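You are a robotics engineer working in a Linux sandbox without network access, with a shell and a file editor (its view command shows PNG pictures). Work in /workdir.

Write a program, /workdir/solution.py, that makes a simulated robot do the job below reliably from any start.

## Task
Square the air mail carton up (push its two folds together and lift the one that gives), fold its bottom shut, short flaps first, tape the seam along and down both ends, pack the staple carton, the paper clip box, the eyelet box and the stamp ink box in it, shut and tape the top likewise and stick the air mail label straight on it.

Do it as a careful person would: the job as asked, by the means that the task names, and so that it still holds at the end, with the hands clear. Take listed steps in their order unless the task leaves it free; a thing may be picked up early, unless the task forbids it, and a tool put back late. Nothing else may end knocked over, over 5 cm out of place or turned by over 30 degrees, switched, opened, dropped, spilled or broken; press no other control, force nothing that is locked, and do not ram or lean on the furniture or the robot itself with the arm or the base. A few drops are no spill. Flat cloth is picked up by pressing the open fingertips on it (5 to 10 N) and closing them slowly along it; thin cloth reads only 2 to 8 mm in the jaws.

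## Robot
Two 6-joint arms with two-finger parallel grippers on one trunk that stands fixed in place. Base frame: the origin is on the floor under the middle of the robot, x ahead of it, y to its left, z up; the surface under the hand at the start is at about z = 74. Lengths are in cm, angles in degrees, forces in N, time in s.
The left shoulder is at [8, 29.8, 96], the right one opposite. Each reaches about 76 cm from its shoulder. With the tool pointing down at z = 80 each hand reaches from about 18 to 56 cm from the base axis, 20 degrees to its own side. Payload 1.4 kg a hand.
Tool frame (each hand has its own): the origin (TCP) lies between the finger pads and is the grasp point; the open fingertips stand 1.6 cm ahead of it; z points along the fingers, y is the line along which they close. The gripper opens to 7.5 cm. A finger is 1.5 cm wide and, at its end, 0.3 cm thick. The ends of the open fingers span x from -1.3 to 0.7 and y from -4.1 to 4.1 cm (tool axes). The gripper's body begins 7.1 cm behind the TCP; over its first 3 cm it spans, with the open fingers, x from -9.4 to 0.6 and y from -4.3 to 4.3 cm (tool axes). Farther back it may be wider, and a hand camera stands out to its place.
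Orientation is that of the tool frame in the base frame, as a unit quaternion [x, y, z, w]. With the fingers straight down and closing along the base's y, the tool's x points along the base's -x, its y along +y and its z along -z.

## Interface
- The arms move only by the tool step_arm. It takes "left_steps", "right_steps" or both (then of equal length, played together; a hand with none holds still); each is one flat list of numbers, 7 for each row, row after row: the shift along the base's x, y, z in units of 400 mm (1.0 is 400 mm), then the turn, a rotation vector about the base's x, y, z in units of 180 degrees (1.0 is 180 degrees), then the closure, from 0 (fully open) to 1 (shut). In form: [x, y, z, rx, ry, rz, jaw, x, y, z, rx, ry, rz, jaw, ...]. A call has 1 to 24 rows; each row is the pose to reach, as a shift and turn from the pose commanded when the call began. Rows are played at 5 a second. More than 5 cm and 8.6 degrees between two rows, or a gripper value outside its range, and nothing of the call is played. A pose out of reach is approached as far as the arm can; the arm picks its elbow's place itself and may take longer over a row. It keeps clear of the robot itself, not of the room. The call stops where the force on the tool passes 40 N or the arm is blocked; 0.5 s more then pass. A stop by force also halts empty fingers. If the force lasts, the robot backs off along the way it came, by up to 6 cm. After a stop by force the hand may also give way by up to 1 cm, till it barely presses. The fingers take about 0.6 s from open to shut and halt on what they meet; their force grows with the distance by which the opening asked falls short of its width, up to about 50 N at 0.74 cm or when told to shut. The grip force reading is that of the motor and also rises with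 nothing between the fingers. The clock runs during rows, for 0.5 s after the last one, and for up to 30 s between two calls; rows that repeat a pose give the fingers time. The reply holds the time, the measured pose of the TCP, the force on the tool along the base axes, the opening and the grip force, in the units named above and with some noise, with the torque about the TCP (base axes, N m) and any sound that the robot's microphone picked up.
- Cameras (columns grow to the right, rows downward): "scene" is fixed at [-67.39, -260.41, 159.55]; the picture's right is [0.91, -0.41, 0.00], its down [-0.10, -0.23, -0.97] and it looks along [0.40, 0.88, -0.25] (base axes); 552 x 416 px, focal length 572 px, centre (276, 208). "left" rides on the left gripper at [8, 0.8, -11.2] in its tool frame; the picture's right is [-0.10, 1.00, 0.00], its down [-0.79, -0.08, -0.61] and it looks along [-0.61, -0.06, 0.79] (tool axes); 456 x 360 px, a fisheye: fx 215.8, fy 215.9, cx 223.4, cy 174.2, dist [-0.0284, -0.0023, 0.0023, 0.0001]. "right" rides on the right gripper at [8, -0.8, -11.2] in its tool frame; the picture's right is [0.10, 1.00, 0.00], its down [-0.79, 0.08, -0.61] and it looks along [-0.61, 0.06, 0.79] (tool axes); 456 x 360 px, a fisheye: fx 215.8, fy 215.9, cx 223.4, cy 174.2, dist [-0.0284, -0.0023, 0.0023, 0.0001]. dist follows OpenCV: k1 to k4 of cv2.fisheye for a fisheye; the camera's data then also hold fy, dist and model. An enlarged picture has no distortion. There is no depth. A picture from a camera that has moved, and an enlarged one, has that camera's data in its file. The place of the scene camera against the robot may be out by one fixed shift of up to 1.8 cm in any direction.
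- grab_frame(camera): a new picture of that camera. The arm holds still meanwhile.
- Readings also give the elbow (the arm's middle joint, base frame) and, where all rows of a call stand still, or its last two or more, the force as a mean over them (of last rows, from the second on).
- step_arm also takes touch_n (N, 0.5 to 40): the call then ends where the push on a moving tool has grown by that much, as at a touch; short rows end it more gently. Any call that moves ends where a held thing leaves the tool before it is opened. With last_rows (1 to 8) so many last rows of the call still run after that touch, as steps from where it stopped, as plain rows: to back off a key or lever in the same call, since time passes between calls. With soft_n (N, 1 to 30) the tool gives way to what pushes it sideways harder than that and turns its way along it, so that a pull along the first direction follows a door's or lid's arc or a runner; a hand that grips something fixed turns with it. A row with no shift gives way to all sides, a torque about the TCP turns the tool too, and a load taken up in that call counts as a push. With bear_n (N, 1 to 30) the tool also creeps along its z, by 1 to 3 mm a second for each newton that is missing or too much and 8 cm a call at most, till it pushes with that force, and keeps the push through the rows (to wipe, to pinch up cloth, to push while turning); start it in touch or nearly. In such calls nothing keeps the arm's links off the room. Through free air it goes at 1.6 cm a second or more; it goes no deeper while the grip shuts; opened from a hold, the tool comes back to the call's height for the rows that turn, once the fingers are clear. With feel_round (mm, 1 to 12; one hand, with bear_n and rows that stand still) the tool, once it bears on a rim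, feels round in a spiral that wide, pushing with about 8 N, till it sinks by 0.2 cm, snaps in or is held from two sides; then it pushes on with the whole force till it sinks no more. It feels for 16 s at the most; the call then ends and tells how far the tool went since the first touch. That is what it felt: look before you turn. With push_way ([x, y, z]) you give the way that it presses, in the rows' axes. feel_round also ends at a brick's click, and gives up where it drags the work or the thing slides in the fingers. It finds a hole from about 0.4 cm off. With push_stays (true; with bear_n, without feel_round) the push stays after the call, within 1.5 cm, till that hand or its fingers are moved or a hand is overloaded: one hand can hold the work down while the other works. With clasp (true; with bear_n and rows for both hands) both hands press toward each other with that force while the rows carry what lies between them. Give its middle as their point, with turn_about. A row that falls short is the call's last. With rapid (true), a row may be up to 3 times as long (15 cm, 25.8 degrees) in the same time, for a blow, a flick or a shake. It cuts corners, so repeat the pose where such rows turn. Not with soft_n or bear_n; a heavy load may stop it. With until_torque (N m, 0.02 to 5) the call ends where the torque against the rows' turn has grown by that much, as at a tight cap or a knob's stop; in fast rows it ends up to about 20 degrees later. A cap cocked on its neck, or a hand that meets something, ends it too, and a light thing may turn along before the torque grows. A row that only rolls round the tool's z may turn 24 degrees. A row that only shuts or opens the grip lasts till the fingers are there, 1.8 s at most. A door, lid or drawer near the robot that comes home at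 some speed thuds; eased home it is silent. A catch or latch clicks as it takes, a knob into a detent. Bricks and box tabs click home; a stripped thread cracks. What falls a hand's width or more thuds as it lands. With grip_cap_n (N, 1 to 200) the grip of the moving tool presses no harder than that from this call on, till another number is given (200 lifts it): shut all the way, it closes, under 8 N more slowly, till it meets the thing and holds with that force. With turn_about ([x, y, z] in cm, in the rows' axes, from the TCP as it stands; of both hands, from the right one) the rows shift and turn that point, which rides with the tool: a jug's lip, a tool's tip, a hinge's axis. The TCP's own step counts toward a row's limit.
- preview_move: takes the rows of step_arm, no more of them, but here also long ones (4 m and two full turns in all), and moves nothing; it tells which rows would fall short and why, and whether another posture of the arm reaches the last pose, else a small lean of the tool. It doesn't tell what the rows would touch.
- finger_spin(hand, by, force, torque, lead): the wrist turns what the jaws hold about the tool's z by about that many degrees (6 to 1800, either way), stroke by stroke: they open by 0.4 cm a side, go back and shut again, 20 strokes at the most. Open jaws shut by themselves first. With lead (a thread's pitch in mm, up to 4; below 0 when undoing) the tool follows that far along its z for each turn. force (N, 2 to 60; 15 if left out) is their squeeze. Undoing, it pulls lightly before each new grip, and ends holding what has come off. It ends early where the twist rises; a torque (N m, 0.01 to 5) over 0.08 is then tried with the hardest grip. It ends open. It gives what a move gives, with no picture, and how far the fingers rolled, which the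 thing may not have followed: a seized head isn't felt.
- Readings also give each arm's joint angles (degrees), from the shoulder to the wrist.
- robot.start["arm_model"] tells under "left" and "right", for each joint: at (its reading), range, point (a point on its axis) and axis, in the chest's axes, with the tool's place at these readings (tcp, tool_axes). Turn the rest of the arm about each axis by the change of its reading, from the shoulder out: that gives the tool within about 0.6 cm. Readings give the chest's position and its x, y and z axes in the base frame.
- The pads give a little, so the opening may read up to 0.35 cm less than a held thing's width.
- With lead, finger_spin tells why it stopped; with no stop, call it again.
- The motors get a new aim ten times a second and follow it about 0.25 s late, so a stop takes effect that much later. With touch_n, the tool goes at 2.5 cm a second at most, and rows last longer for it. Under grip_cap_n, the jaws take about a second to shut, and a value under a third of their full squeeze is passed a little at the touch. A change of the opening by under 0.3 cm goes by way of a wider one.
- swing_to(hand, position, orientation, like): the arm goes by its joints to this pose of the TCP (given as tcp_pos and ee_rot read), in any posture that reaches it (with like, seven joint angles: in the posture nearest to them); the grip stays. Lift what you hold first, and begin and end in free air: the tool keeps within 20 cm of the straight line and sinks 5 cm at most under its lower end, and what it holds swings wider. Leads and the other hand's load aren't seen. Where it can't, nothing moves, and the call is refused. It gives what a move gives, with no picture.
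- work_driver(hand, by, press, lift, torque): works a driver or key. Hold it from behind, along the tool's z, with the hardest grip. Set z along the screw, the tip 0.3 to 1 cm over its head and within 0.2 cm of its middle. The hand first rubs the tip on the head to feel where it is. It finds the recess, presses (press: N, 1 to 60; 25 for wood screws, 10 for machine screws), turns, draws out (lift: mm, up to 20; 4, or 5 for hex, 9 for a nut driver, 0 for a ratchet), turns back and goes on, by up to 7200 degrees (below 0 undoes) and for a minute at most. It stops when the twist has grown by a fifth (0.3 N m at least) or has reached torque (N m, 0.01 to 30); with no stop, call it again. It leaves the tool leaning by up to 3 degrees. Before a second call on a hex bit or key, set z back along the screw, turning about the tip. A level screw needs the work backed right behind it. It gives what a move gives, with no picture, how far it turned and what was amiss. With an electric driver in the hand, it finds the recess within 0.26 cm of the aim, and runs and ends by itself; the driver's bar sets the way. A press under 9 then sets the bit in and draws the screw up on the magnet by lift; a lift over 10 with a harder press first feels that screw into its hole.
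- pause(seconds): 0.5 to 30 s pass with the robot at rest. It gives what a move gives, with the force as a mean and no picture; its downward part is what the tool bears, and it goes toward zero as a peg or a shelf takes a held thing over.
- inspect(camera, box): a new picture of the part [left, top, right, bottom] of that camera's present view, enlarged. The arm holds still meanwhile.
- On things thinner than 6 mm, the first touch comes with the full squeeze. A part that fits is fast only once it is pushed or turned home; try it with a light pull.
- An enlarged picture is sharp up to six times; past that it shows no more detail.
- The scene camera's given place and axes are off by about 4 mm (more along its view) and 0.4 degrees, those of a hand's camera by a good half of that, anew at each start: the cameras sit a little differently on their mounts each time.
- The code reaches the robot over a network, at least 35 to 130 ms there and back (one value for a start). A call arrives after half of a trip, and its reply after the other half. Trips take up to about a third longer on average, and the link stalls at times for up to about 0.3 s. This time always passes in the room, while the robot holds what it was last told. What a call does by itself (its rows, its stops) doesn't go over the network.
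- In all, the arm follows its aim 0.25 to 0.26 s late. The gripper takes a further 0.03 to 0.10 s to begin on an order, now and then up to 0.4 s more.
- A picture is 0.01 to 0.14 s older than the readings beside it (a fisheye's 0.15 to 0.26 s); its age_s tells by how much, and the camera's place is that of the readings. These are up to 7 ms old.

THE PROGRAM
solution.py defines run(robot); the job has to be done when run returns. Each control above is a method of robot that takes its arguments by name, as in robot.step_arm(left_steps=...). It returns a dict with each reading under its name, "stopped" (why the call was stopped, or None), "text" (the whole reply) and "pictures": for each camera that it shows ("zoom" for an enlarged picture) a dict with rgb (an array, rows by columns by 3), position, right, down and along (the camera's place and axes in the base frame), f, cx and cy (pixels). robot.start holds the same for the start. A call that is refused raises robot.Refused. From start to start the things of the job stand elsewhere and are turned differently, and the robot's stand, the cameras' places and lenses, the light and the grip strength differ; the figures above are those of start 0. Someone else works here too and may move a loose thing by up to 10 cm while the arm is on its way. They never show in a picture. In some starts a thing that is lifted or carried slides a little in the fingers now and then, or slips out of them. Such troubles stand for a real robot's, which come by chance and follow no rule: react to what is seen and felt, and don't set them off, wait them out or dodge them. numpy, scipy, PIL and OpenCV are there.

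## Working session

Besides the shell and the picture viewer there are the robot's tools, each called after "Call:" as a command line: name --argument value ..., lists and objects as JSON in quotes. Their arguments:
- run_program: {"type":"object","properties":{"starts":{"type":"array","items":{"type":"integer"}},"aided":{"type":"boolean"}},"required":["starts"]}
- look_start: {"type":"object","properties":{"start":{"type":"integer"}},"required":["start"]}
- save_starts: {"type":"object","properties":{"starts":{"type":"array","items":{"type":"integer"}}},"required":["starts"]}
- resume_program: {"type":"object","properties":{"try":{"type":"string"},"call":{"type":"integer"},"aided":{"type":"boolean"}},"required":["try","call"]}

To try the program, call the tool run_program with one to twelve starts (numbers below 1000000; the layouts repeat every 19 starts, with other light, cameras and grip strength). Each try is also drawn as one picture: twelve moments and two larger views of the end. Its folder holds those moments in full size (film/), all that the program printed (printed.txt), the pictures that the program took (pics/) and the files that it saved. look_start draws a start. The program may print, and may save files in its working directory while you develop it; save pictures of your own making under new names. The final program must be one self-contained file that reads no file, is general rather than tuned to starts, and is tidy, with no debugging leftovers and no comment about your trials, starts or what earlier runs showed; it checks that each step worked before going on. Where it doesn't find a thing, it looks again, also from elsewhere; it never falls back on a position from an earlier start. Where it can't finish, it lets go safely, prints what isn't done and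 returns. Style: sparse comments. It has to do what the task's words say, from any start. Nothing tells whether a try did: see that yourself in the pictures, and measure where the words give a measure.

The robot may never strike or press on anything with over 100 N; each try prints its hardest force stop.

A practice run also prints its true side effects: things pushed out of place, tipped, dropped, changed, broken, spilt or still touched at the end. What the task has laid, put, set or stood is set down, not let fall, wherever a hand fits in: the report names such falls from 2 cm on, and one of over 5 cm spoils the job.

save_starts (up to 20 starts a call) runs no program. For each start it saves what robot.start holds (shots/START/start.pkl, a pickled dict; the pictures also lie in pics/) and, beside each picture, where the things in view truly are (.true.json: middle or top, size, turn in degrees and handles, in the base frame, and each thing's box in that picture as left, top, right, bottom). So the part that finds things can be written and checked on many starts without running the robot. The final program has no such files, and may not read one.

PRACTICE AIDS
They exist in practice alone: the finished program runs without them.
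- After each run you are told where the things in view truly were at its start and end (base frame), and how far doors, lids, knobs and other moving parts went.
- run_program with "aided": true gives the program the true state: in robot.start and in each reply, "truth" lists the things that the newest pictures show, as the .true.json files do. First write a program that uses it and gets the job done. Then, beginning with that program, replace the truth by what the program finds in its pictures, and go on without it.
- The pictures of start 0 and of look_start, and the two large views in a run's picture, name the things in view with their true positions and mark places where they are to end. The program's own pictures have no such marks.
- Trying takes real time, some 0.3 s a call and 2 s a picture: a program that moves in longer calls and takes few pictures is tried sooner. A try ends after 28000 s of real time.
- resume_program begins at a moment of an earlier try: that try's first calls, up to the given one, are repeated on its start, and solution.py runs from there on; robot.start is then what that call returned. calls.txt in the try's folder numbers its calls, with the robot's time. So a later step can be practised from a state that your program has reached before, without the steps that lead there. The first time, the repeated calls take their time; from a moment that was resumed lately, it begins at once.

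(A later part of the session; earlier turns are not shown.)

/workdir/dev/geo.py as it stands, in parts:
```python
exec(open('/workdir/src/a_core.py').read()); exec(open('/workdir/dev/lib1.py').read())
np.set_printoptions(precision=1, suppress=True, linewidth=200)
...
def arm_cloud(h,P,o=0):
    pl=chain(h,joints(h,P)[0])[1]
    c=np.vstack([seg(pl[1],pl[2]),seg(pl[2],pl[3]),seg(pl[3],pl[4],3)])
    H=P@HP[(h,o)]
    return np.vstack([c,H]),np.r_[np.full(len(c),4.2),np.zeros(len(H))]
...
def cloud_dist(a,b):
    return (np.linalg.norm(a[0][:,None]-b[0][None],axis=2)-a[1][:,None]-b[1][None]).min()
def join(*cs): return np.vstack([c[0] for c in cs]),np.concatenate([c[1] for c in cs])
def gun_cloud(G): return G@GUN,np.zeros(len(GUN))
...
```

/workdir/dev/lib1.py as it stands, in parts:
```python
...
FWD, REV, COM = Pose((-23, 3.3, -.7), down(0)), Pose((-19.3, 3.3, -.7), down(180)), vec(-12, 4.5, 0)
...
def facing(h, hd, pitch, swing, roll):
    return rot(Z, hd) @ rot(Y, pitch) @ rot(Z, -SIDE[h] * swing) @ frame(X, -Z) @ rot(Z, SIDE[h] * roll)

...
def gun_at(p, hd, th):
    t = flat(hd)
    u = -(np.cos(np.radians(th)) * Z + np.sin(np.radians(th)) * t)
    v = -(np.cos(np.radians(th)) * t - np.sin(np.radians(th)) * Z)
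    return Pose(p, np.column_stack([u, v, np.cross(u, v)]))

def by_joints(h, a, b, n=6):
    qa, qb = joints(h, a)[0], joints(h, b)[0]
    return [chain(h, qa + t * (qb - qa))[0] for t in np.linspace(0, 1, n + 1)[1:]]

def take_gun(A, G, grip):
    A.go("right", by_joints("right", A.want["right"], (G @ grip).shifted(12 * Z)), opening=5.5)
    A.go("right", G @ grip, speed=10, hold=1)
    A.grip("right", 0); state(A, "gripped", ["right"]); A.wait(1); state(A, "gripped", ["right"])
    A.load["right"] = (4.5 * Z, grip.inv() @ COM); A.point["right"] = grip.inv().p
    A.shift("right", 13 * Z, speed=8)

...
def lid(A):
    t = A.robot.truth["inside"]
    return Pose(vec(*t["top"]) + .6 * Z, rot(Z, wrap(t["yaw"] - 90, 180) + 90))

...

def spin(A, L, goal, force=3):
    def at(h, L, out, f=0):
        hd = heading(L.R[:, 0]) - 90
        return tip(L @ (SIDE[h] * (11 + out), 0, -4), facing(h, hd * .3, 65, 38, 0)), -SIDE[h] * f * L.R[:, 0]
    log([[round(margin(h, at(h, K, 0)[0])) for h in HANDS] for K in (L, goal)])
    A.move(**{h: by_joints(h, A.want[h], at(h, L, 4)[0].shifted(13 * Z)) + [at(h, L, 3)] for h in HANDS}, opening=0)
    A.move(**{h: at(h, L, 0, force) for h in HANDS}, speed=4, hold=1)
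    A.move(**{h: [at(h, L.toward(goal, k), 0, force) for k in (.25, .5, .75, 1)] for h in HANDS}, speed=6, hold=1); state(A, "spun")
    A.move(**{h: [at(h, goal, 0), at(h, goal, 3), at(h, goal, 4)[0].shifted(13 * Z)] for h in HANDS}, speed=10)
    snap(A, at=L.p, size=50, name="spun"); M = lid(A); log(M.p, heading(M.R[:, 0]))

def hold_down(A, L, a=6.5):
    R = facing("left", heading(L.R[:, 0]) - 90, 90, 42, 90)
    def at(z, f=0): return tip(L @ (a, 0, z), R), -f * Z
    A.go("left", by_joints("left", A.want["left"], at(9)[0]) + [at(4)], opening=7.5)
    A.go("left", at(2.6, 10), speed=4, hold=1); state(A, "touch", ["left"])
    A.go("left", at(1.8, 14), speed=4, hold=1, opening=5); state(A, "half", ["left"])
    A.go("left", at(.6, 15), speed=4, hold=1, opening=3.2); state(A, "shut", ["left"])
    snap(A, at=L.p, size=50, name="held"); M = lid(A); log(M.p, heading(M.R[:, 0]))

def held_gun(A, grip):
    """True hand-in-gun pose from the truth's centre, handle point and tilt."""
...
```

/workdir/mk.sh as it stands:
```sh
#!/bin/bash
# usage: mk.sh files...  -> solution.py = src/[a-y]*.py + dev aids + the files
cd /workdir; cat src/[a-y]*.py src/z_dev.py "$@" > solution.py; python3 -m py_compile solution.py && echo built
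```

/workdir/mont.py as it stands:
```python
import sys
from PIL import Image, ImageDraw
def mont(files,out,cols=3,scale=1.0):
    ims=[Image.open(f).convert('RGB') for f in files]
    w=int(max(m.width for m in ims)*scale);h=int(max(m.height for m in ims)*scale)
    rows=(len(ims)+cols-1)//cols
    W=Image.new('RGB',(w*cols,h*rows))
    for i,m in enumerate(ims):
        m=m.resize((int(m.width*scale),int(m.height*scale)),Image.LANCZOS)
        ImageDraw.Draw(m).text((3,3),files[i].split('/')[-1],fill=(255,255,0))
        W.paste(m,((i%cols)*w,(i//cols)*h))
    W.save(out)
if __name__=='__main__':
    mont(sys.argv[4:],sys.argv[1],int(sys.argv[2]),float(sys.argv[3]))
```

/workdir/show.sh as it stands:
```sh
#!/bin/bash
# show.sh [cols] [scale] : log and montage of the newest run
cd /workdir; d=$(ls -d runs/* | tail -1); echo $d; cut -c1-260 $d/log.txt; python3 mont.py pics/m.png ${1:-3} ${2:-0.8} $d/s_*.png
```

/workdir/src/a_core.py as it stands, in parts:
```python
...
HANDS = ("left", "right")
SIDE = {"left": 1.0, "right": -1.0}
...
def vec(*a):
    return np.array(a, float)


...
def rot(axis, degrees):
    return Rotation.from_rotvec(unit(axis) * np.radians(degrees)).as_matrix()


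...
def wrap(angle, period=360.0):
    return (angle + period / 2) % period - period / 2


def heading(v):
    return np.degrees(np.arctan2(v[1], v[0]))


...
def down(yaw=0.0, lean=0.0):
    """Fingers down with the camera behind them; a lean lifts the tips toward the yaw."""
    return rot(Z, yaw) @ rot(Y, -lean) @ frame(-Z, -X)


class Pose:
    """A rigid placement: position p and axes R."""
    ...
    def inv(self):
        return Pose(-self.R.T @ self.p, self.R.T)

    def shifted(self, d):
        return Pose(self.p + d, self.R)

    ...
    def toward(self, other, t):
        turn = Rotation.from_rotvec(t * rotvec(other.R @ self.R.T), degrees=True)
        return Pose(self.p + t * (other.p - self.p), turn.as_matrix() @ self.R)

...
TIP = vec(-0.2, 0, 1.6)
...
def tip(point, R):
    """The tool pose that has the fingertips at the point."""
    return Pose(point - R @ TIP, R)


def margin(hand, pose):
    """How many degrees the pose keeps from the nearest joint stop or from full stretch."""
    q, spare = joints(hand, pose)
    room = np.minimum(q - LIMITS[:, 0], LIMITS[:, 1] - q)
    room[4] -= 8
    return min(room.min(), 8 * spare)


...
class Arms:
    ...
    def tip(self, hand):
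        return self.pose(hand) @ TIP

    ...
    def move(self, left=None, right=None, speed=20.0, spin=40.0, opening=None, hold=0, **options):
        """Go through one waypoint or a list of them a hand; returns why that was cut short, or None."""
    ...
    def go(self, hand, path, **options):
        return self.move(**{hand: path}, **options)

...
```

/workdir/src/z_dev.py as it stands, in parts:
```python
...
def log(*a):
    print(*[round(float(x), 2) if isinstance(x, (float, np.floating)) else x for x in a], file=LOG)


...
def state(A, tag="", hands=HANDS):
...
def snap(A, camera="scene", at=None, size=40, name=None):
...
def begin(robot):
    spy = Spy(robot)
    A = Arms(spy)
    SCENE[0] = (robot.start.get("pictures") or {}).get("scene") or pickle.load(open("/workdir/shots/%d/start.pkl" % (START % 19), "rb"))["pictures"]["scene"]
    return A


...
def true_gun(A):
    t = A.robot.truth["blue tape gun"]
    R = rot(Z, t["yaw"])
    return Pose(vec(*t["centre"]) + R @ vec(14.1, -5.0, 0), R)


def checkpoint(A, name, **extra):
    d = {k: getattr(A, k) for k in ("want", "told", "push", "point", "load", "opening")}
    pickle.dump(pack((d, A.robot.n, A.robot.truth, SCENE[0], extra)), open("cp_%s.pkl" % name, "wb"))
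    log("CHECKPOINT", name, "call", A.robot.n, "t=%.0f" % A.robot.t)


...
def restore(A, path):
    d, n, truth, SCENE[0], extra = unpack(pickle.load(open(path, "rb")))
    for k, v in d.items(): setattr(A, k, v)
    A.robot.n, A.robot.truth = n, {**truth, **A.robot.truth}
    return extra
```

```bash
cd /workdir && python3 - <<'EOF'
s=open('/workdir/dev/lib1.py').read()
a=s.index('def spin(');b=s.index('def hold_down')
new='''ROOT = np.array([[x, y, -7] for x in (-9.4, .6) for y in (-3.7, 3.7)])
END = np.array([[x, y, 1.6] for x in (-1.3, .7) for y in (-.3, .3)])

def against(edge, inward, R, depth):
    """The pose in which the shut fingers, reaching so far below a level edge, just touch it or the wall under it."""
    lowest = END[np.argmin((END @ R.T)[:, 2])]
    share = np.clip((depth - ((END - lowest) @ R.T)[:, 2]) / np.maximum(((ROOT - END) @ R.T)[:, 2], .1), 0, 1)
    points = np.vstack([END, END + share[:, None] * (ROOT - END)]) @ R.T
    best = points[np.argmax(points @ inward)]
    return Pose(edge - vec(best[0], best[1], (R @ lowest)[2] + depth), R)

def spin(A, L, goal):
    ccw = wrap(heading(goal.R[:, 0]) - heading(L.R[:, 0])) > 0
    def at(h, L, out=0):
        place, inward = (vec(7.5, -7.4 - out, 0), Y) if ccw else (vec(10.9 + out, -4.5, 0), -X)
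        return against(L @ (SIDE[h] * place), SIDE[h] * L.R @ inward, facing(h, 0, 62, 25, 0), 3)
    way = [L.toward(goal, k) for k in np.linspace(0, 1, 7)]
    log([[round(margin(h, at(h, K))) for h in HANDS] for K in way], [round(margin(h, at(h, L, 2.5).shifted(10 * Z))) for h in HANDS])
    A.move(**{h: by_joints(h, A.want[h], at(h, L, 2.5).shifted(10 * Z)) + [at(h, L, 2.5)] for h in HANDS}, opening=0)
    A.move(**{h: [at(h, K) for K in way] for h in HANDS}, speed=7, hold=1); state(A, "spun")
    A.move(**{h: [at(h, goal, 2.5), at(h, goal, 2.5).shifted(10 * Z)] for h in HANDS}, speed=12)
    snap(A, at=L.p, size=50, name="spun"); M = lid(A); log(M.p, heading(M.R[:, 0]))

def lean_to(yaw, lean, roll):
    return down(yaw + 180, lean) @ rot(Z, roll)

'''
s=s[:a]+new+s[b:]
s=s.replace('''R = facing("left", heading(L.R[:, 0]) - 90, 90, 42, 90)
    def at(z''','''R = lean_to(heading(L.R[:, 0]), 42, 0)
    def at(z''').replace("at(1.8, 14)","at(1.6, 11)").replace("at(.6, 15)","at(.8, 11)")
open('/workdir/dev/lib1.py','w').write(s)
EOF
cat > dev/e10.py <<'EOF'
def run(robot):
    A = begin(robot)
    restore(A, "/workdir/runs/024_start42/cp_long.pkl")
    snap(A); L = lid(A); log(L.p, heading(L.R[:, 0]))
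    spin(A, L, Pose((41, 1, 91.2), rot(Z, 152)))
    checkpoint(A, "spun")
    hold_down(A, lid(A))
    take_gun(A, true_gun(A), REV)
    L = lid(A); hd = heading(L.R[:, 0]); t = L.R[:, 0]; grip = REV
    def at(a, b, th): return gun_at(L @ (a, 0, b), hd, th) @ grip
    log([round(margin("right", at(*k))) for k in ((-15, 3, 5), (-15, -5, 0), (-12, 1.5, 0), (12, 1.5, 45), (12.3, -6, 45))])
    A.go("right", by_joints("right", A.want["right"], at(-15, 5, 5), 8), spin=30, speed=14, hold=1); state(A, "over")
    snap(A, at=L.p + 8 * Z, size=60, name="over")
    grip = held_gun(A, grip); A.point["right"] = grip.inv().p; A.load["right"] = (4.5 * Z, grip.inv() @ COM)
    A.go("right", [at(-14.5, 3, 0), at(-14.5, -5, 0)], hold=1)
    N = 6
    A.go("right", (at(-12.2, -5, 0), N * t), speed=3, hold=2); state(A, "wall")
    A.go("right", [(at(-12.2, -.5, 0), N * t), (at(-12.2, .5, 0), 2 * t), at(-12.4, 3, 0), at(-9.5, 3.5, 5)], speed=3, hold=1); state(A, "above")
    A.go("right", [at(-9.5, 1.7, 8), (at(-9.5, 1.7, 8), -N * Z), (at(-2, 1.7, 10), -N * Z)], speed=3, hold=1); state(A, "top")
    snap(A, at=L.p, size=40, name="top")
    checkpoint(A, "top", grip=grip, L=L)
    A.go("left", [A.want["left"], A.want["left"].shifted(5 * Z)], speed=5); snap(A, at=L.p, size=40, name="off"); state(A, "off")
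    R = lean_to(hd - 60, 45, -45)
    A.go("left", [tip(L @ (6, -5.6, 4), R), tip(L @ (2, -5.6, 3), R)], opening=0)
    A.go("left", [tip(L @ (2, -5.6, .6), R), (tip(L @ (2, -5.6, .6), R), -10 * Z)], speed=4, hold=1); state(A, "pinned")
    A.go("right", [(at(9.5, 1.7, 40), -N * Z)], speed=4, hold=1); state(A, "end"); snap(A, at=L.p, size=40, name="end")
    A.go("right", [at(10.5, 1.9, 45), at(13, 1.9, 48), at(13, -1.5, 48), (at(12.2, -1.5, 48), -N * t)], speed=4, hold=1); state(A, "round"); snap(A, at=L.p, size=40, name="round")
    A.go("right", [(at(12.2, -6, 48), -N * t)], speed=3, hold=1); state(A, "down"); snap(A, at=L.p, size=40, name="down")
    checkpoint(A, "down", grip=grip, L=L)
    for th in (38, 30, 22, 14):
        A.go("right", [(at(12.2, -6, th), -3 * t)], speed=5, spin=15, hold=1); state(A, "th%d" % th, ["right"])
        if "heard" in A.last["text"]: log(A.last["text"][-200:])
    snap(A, at=L.p, size=40, name="tilt")
    A.go("right", [at(15, -5, 14), at(17, 2, 14)], speed=4); state(A, "away"); snap(A, at=L.p, size=40, name="away")
EOF
./mk.sh dev/lib1.py dev/e10.py
```

```text
built
```

Call:
resume_program --try "024_start42" --call 57 --aided true

```text
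start 42: the program ran to its end; ended at 199 s after 42 calls; force stops 0; side effects: air carton back bottom is still touched; ac gun is still touched; picture: runs/026_start42/film.png
truly, at the start (base frame, cm): staple carton middle [28.8, 49.4, 75.5], turned -51.0 degrees; air mail carton inside top [35.5, 17.0, 81.3], turned -90.0 degrees; paper clip box middle [38.0, 52.9, 75.2], turned 113.0 degrees; eyelet box middle [51.8, 34.5, 75.4], turned 41.0 degrees; stamp ink box middle [52.1, 46.6, 75.7], turned -137.0 degrees; air mail label middle [53.5, -35.0, 81.5], turned -90.0 degrees; air mail carton back bottom flap middle [31.4, 3.0, 75.1], turned to 0.0 degrees (shut 90.0, open 0.0); air mail carton right bottom flap middle [31.8, -0.5, 74.4], turned to -0.0 degrees (shut 90.0, open 0.0); air mail carton back wall middle [40.0, 3.0, 75.1], turned to 178.0 degrees (shut 90.0, open 0.0); air mail carton left bottom flap middle [31.8, 20.5, 74.8], turned to 0.0 degrees (shut 90.0, open 0.0); air mail carton right wall middle [40.0, -0.5, 74.4], turned to 2.0 degrees (shut 90.0, open 0.0); air mail carton left wall middle [40.0, 20.5, 74.8], turned to 2.0 degrees (shut 90.0, open 0.0); air mail carton front bottom flap middle [31.4, 17.0, 74.2], turned to 0.0 degrees (shut 90.0, open 0.0); air mail carton left top flap middle [48.2, 20.5, 74.8], turned to 0.0 degrees (shut 90.0, open 0.0); air mail carton back top flap middle [48.6, 3.0, 75.1], turned to 0.0 degrees (shut 90.0, open 0.0); blue tape gun middle [39.9, -21.6, 76.9], turned 10.0 degrees
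truly, at the end (base frame, cm): air mail carton middle [38.7, -4.8, 86.3], turned -40.0 degrees; staple carton middle [28.8, 49.4, 75.5], turned -51.0 degrees; air mail carton inside top [43.3, 0.8, 90.7], turned -40.0 degrees; paper clip box middle [38.0, 52.9, 75.2], turned 113.0 degrees; eyelet box middle [51.8, 34.5, 75.4], turned 41.0 degrees; stamp ink box middle [52.1, 46.6, 75.7], turned -137.0 degrees; air mail label middle [53.5, -35.0, 81.5], turned -90.0 degrees; air mail carton back bottom flap middle [46.1, 3.1, 91.2], turned to 90.3 degrees (shut 90.0, open 0.0); blue tape gun middle [35.1, 5.2, 107.4], turned -51.0 degrees; air mail carton back wall middle [48.4, 5.8, 86.1], turned to 92.7 degrees (shut 90.0, open 0.0); air mail carton left bottom flap middle [38.0, 5.0, 90.6], turned to 95.6 degrees (shut 90.0, open 0.0); air mail carton front bottom flap middle [41.0, -2.0, 91.3], turned to 90.5 degrees (shut 90.0, open 0.0); air mail carton right bottom flap middle [49.2, -3.9, 90.8], turned to 92.3 degrees (shut 90.0, open 0.0); air mail carton left wall middle [35.3, 7.4, 86.2], turned to 87.3 degrees (shut 90.0, open 0.0); air mail carton back top flap middle [48.2, 5.7, 77.5], turned to 1.8 degrees (shut 90.0, open 0.0); air mail carton right wall middle [51.8, -6.3, 86.2], turned to 87.3 degrees (shut 90.0, open 0.0)
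truly, parts that move: air mail carton back bottom flap turns from 90 (shut) to 0 (open) degrees: 0 at the start, 0 to 90.5 on the way, 90.3 at the end; air mail carton right bottom flap turns from 90 (shut) to 0 (open) degrees: -0 at the start, -0 to 102.4 on the way, 92.3 at the end; air mail carton back wall turns from 90 (shut) to 0 (open) degrees: 178 at the start, 92.7 to 178 on the way, 92.7 at the end; air mail carton left bottom flap turns from 90 (shut) to 0 (open) degrees: 0 at the start, 0 to 101.8 on the way, 95.6 at the end; air mail carton right wall turns from 90 (shut) to 0 (open) degrees: 2 at the start, 2 to 87.3 on the way, 87.3 at the end; air mail carton left wall turns from 90 (shut) to 0 (open) degrees: 2 at the start, 2 to 87.3 on the way, 87.3 at the end; air mail carton front bottom flap turns from 90 (shut) to 0 (open) degrees: 0 at the start, -0.4 to 90.5 on the way, 90.5 at the end; air mail carton left top flap turns from 90 (shut) to 0 (open) degrees: 0 at the start, 0 to 0 on the way, -0 at the end
```

```bash
cd /workdir && ./show.sh 4 0.7
```

```text
runs/026_start42
[43.1 -3.2 91.2] 90.0
[[59, 41], [63, 43], [65, 45], [65, 48], [64, 52], [58, 56], [53, 60]] [17, 49]
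[60] spun | l (40.5 11.1 87.6) e(0.4 -0.0 -1.1) F(1 0 -1) w0.0 | r (43.0 -9.3 88.4) e(0.2 -0.1 -0.3) F(-1 -0 -1) w0.0  bb=53 fb=51 lb=96 lw=87 rb=92
[43.   0.  91.2] 143.0
CHECKPOINT spun call 62 t=134
[64] touch | l (38.1 3.7 93.4) e(0.3 -0.2 -0.4) F(1 1 10) w7.5  bb=73 fb=82 lb=96 lw=87 rb=92
[65] half | l (37.9 3.7 92.6) e(0.1 -0.2 -0.2) F(-0 1 15) w5.0  bb=88 fb=90 lb=96 lw=87 rb=92
[66] shut | l (37.8 3.4 92.5) e(-0.0 -0.5 0.5) F(-3 2 20) w3.2  bb=90 bt=4 fb=90 lb=96 lw=87 rb=92
[43.3  0.8 91.2] 140.0
[70] gripped | r (34.2 -44.4 76.7) e(0.3 0.3 0.1) F(-1 1 3) w3.6  bb=90 bt=3 fb=90 lb=96 lw=87 rb=92
[71] gripped | r (34.2 -44.4 76.7) e(0.3 0.3 0.1) F(-2 1 4) w3.6  bb=90 bt=3 fb=90 lb=96 lw=87 rb=92
[42, 39, 43, 50, 32]
[74] over | l (37.8 3.4 92.5) e(-0.0 -0.5 0.5) F(-3 2 17) w3.2 | r (57.4 -8.5 116.1) e(-0.1 -0.2 0.2) F(-2 -0 -6) w2.2  bb=90 bt=3 fb=90 lb=96 lw=87 rb=92
gun off [-2.74 -1.64  0.54] [-6.7  10.46 -0.39]
[77] wall | l (37.7 3.4 92.5) e(-0.0 -0.5 0.5) F(-3 3 19) w3.2 | r (56.0 -8.0 105.2) e(0.2 0.1 -0.8) F(6 -4 -4) w2.2  bb=90 bt=3 fb=90 lb=96 lw=87 rb=92
   [78 step_arm] heard: rip
[79] above | l (37.8 3.4 92.5) e(-0.0 -0.5 0.5) F(-4 2 18) w3.2 | r (53.0 -5.0 114.7) e(0.5 0.3 0.0) F(3 1 -4) w2.2  bb=90 bt=3 fb=90 lb=96 lw=87 rb=92
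   [80 step_arm] heard: rip, rip, rip
[80] top | l (37.8 3.4 92.5) e(-0.0 -0.5 0.5) F(-3 2 17) w3.2 | r (46.1 0.7 112.7) e(0.7 0.1 -0.3) F(2 0 2) w2.2  bb=90 bt=3 fb=90 lb=96 lw=87 rb=92
CHECKPOINT top call 81 t=178
[83] off | l (37.7 3.8 95.3) e(-0.1 -0.1 -1.7) F(0 0 -1) w3.2 | r (46.0 0.8 112.7) e(0.7 0.1 -0.2) F(2 0 2) w2.2  bb=90 bt=3 fb=90 lb=96 lw=87 rb=92
[85] pinned | l (45.6 6.2 92.0) e(0.2 -0.1 0.1) F(-0 1 11) w0.0 | r (46.0 0.8 112.6) e(0.6 0.2 -0.3) F(2 0 1) w2.2  bb=90 fb=90 lb=96 lw=87 rb=92
   [86 step_arm] heard: rip, rip
   [87 step_arm] the left forearm leant on something, up to 13 N
   [87 step_arm] heard: rip
[87] end | l (45.7 6.4 91.9) e(0.3 0.1 0.1) F(-2 -0 10) w0.0 | r (33.4 10.2 111.2) e(4.2 -4.0 1.1) r(7 4 -12) F(4 -13 -0) w2.2  bb=90 fb=90 lb=96 lw=87 rb=92
   [89 step_arm] right hand out of reach, approached as far as the arm can: row 5 (row 5: the arm would meet the other arm; short by 0.8 cm and 1.0 degrees)
   [89 step_arm] the left forearm leant on something, up to 15 N
[89] round | l (45.8 6.5 91.9) e(0.4 0.2 0.1) F(-1 1 10) w0.0 | r (33.2 9.9 111.6) e(0.0 0.0 0.0) F(6 -15 -5) w2.2  bb=90 fb=90 lb=96 lw=87 rb=92
   [91 step_arm] right hand out of reach, approached as far as the arm can: row 1 (row 1: the arm would meet the other arm; short by 3.0 cm and 6.0 degrees)
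   [91 step_arm] the left forearm leant on something, up to 14 N
[91] down | l (45.8 6.5 91.9) e(0.4 0.2 0.1) F(-1 0 9) w0.0 | r (33.2 9.9 111.6) e(0.0 0.0 0.0) F(5 -14 -5) w2.2  bb=90 fb=90 lb=96 lw=87 rb=92
CHECKPOINT down call 92 t=195
   [93 step_arm] right hand out of reach, approached as far as the arm can: row 1 (row 1: the arm would meet the other arm; short by 3.0 cm and 6.0 degrees)
   [93 step_arm] the left forearm leant on something, up to 14 N
[93] th38 | r (33.2 9.9 111.6) e(0.0 0.0 0.0) F(6 -14 -5) w2.2  bb=90 fb=90 lb=96 lw=87 rb=92
   [94 step_arm] right hand out of reach, approached as far as the arm can: row 1 (row 1: the arm would meet the other arm; short by 2.9 cm and 6.0 degrees)
   [94 step_arm] the left forearm leant on something, up to 14 N
[94] th30 | r (33.2 9.9 111.6) e(0.0 0.0 0.0) F(7 -15 -6) w2.2  bb=90 fb=90 lb=96 lw=87 rb=92
   [95 step_arm] right hand out of reach, approached as far as the arm can: row 1 (row 1: the arm would meet the other arm; short by 2.8 cm and 7.0 degrees)
   [95 step_arm] the left forearm leant on something, up to 14 N
[95] th22 | r (33.2 9.9 111.6) e(0.0 0.0 0.0) F(6 -14 -4) w2.2  bb=90 fb=90 lb=96 lw=87 rb=92
   [96 step_arm] right hand out of reach, approached as far as the arm can: row 1 (row 1: the arm would meet the other arm; short by 3.3 cm and 7.0 degrees)
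   [96 step_arm] the left forearm leant on something, up to 14 N
[96] th14 | r (33.2 9.9 111.6) e(0.0 0.0 0.0) F(6 -14 -6) w2.2  bb=90 fb=90 lb=96 lw=87 rb=92
   [98 step_arm] right hand out of reach, approached as far as the arm can: row 1 (row 1: the arm would meet the other arm; short by 3.2 cm and 8.0 degrees)
   [98 step_arm] the left forearm leant on something, up to 14 N
[98] away | l (45.9 6.6 92.0) e(0.5 0.3 0.2) F(-1 0 9) w0.0 | r (33.2 9.9 111.6) e(0.0 0.0 0.0) F(6 -14 -5) w2.2  bb=90 fb=90 lb=96 lw=87 rb=92
```

View /workdir/pics/m.png

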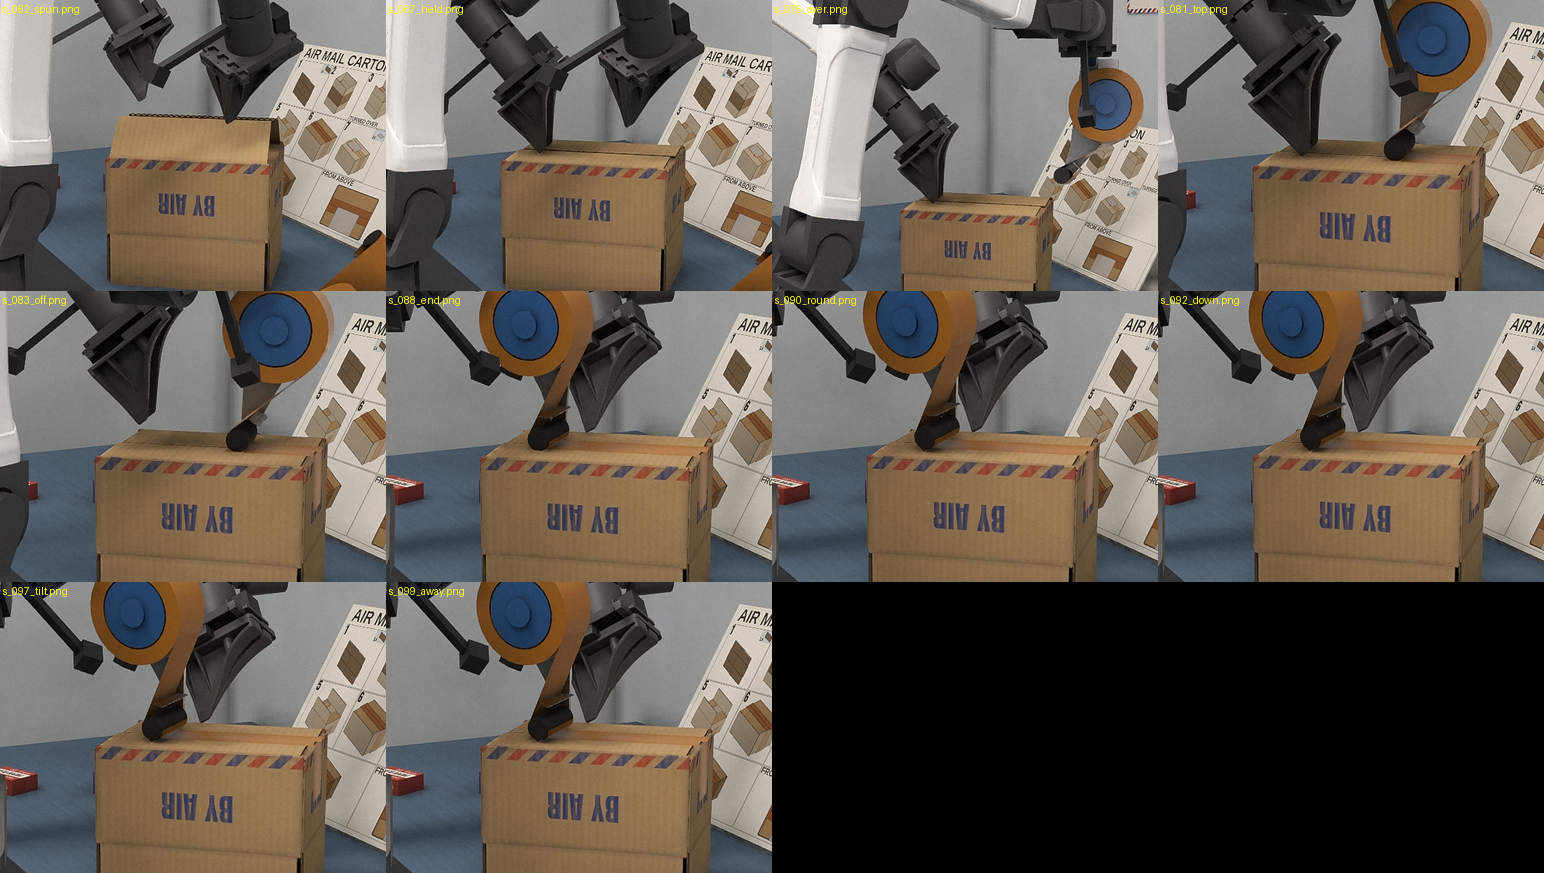

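```bash
cd /workdir
cat > /tmp/t3.py <<'EOF'
exec(open('/workdir/dev/geo.py').read())
def far_cloud(P):
    c,r=arm_cloud("left",P,0); k=np.linalg.norm(c-P@TIP,axis=1)>7; return c[k],r[k]
L=Pose((43.3,.8,91.2),rot(Z,140))
for a,th in ((3,24),(5,28),(7,33),(9.5,40)):
    g=gun_at(L@(a,0,1.5),140,th); print(a,round(cloud_dist(far_cloud(tip(L@(2,-5.6,.6),lean_to(80,45,-45))),join(arm_cloud("right",g@REV,2.2),gun_cloud(g))),1))
path2=((-2,1.5,5),(5,1.5,10),(12,1.5,15),(12.3,-3,40),(12.3,-6.5,42),(12.3,-6.5,20))
for cx,cy in ((42,0),(42,5),(46,3)):
  for hd in (140,150,160,170):
    L=Pose((cx,cy,91.2),rot(Z,hd))
    G=[gun_at(L@(a,0,b),hd,th) for a,b,th in path2]
    C=[join(arm_cloud("right",g@REV,2.2),gun_cloud(g)) for g in G]
    res=[]
    for a in (-3,2,7):
      for yaw in (45,60,75,90):
        for lean in (45,60):
          for roll in (-45,-90,0):
            P2=tip(L@(a,-5.5,.5),lean_to(hd-yaw,lean,roll)); m2=margin("left",P2)
            if m2<22: continue
            d=min(cloud_dist(far_cloud(P2),c) for c in C)
            res.append((round(float(d),1),round(m2),a,yaw,lean,roll))
    print(cx,cy,hd,sorted(res)[::-1][:3])
EOF
python3 /tmp/t3.py
```

```text
3 3.6
5 4.0
7 3.8
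9.5 1.1
42 0 140 [(4.5, 24, 7, 45, 60, -45), (3.7, 25, 2, 45, 60, -45), (3.2, 39, 7, 45, 45, -45)]
42 0 150 [(6.2, 23, -3, 60, 60, -90), (5.3, 25, 7, 75, 45, -90), (5.1, 24, -3, 60, 60, -45)]
42 0 160 [(6.2, 27, 2, 60, 60, -90), (6.2, 27, -3, 60, 60, -90), (6.2, 26, 7, 60, 60, -90)]
42 0 170 [(7.2, 24, -3, 75, 60, -90), (7.1, 24, 7, 75, 60, -90), (7.1, 24, 2, 75, 60, -90)]
42 5 140 [(2.3, 37, 7, 45, 45, -45), (1.5, 23, 2, 45, 60, 0), (1.2, 36, 7, 45, 45, -90)]
42 5 150 [(4.6, 27, 2, 45, 60, -45), (4.6, 25, 7, 45, 60, -45), (3.9, 35, 7, 60, 45, -90)]
42 5 160 [(6.2, 24, -3, 60, 60, -90), (6.2, 23, 2, 60, 60, -90), (6.2, 22, 7, 60, 60, -90)]
42 5 170 [(6.2, 29, -3, 60, 60, -90), (6.2, 28, 7, 60, 60, -90), (6.2, 28, 2, 60, 60, -90)]
46 3 140 [(2.0, 22, 7, 45, 60, 0), (1.7, 37, 7, 45, 45, -45), (1.3, 23, 2, 45, 60, -45)]
46 3 150 [(4.6, 35, 7, 60, 45, -90), (4.6, 28, 2, 45, 60, -45), (4.6, 26, 7, 45, 60, -45)]
46 3 160 [(6.2, 25, -3, 60, 60, -90), (6.2, 24, 2, 60, 60, -90), (6.2, 23, 7, 60, 60, -90)]
46 3 170 [(7.2, 22, -3, 75, 60, -90), (7.1, 22, 2, 75, 60, -90), (6.2, 30, 7, 60, 60, -90)]
```

```bash
cd /workdir && ls && ls src dev runs
```

```text
__pycache__
dev
lg.sh
mk.sh
mont.py
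pics
runs
shots
show.sh
solution.py
src
start0
tools_truth.py
dev:
clasp2.py
clasp_search.py
e1.py
e10.py
e2.py
e3.py
e4.py
e5.py
e6.py
e7.py
e8.py
e9.py
fake.py
geo.py
gun2.py
gun_geo.py
gun_search.py
kin.py
layouts.py
lib1.py
ov.py
tables.py

runs:
002_start4
003_start4
004_start23
004_start4
005_start23
005_start4
005_start42
006_start23
006_start4
006_start42
007_start23
007_start4
007_start42
007_start61
007_start80
007_start99
008_start23
008_start4
008_start42
008_start61
009_start23
009_start4
009_start42
009_start61
009_start80
009_start99
010_start23
010_start4
010_start61
010_start80
011_start80
012_start23
012_start4
012_start42
013_start42
014_start42
015_start42
016_start42
017_start42
018_start42
019_start42
020_start42
021_start42
022_start42
023_start42
024_start42
025_start42
026_start42

src:
a_core.py
z_dev.py
```

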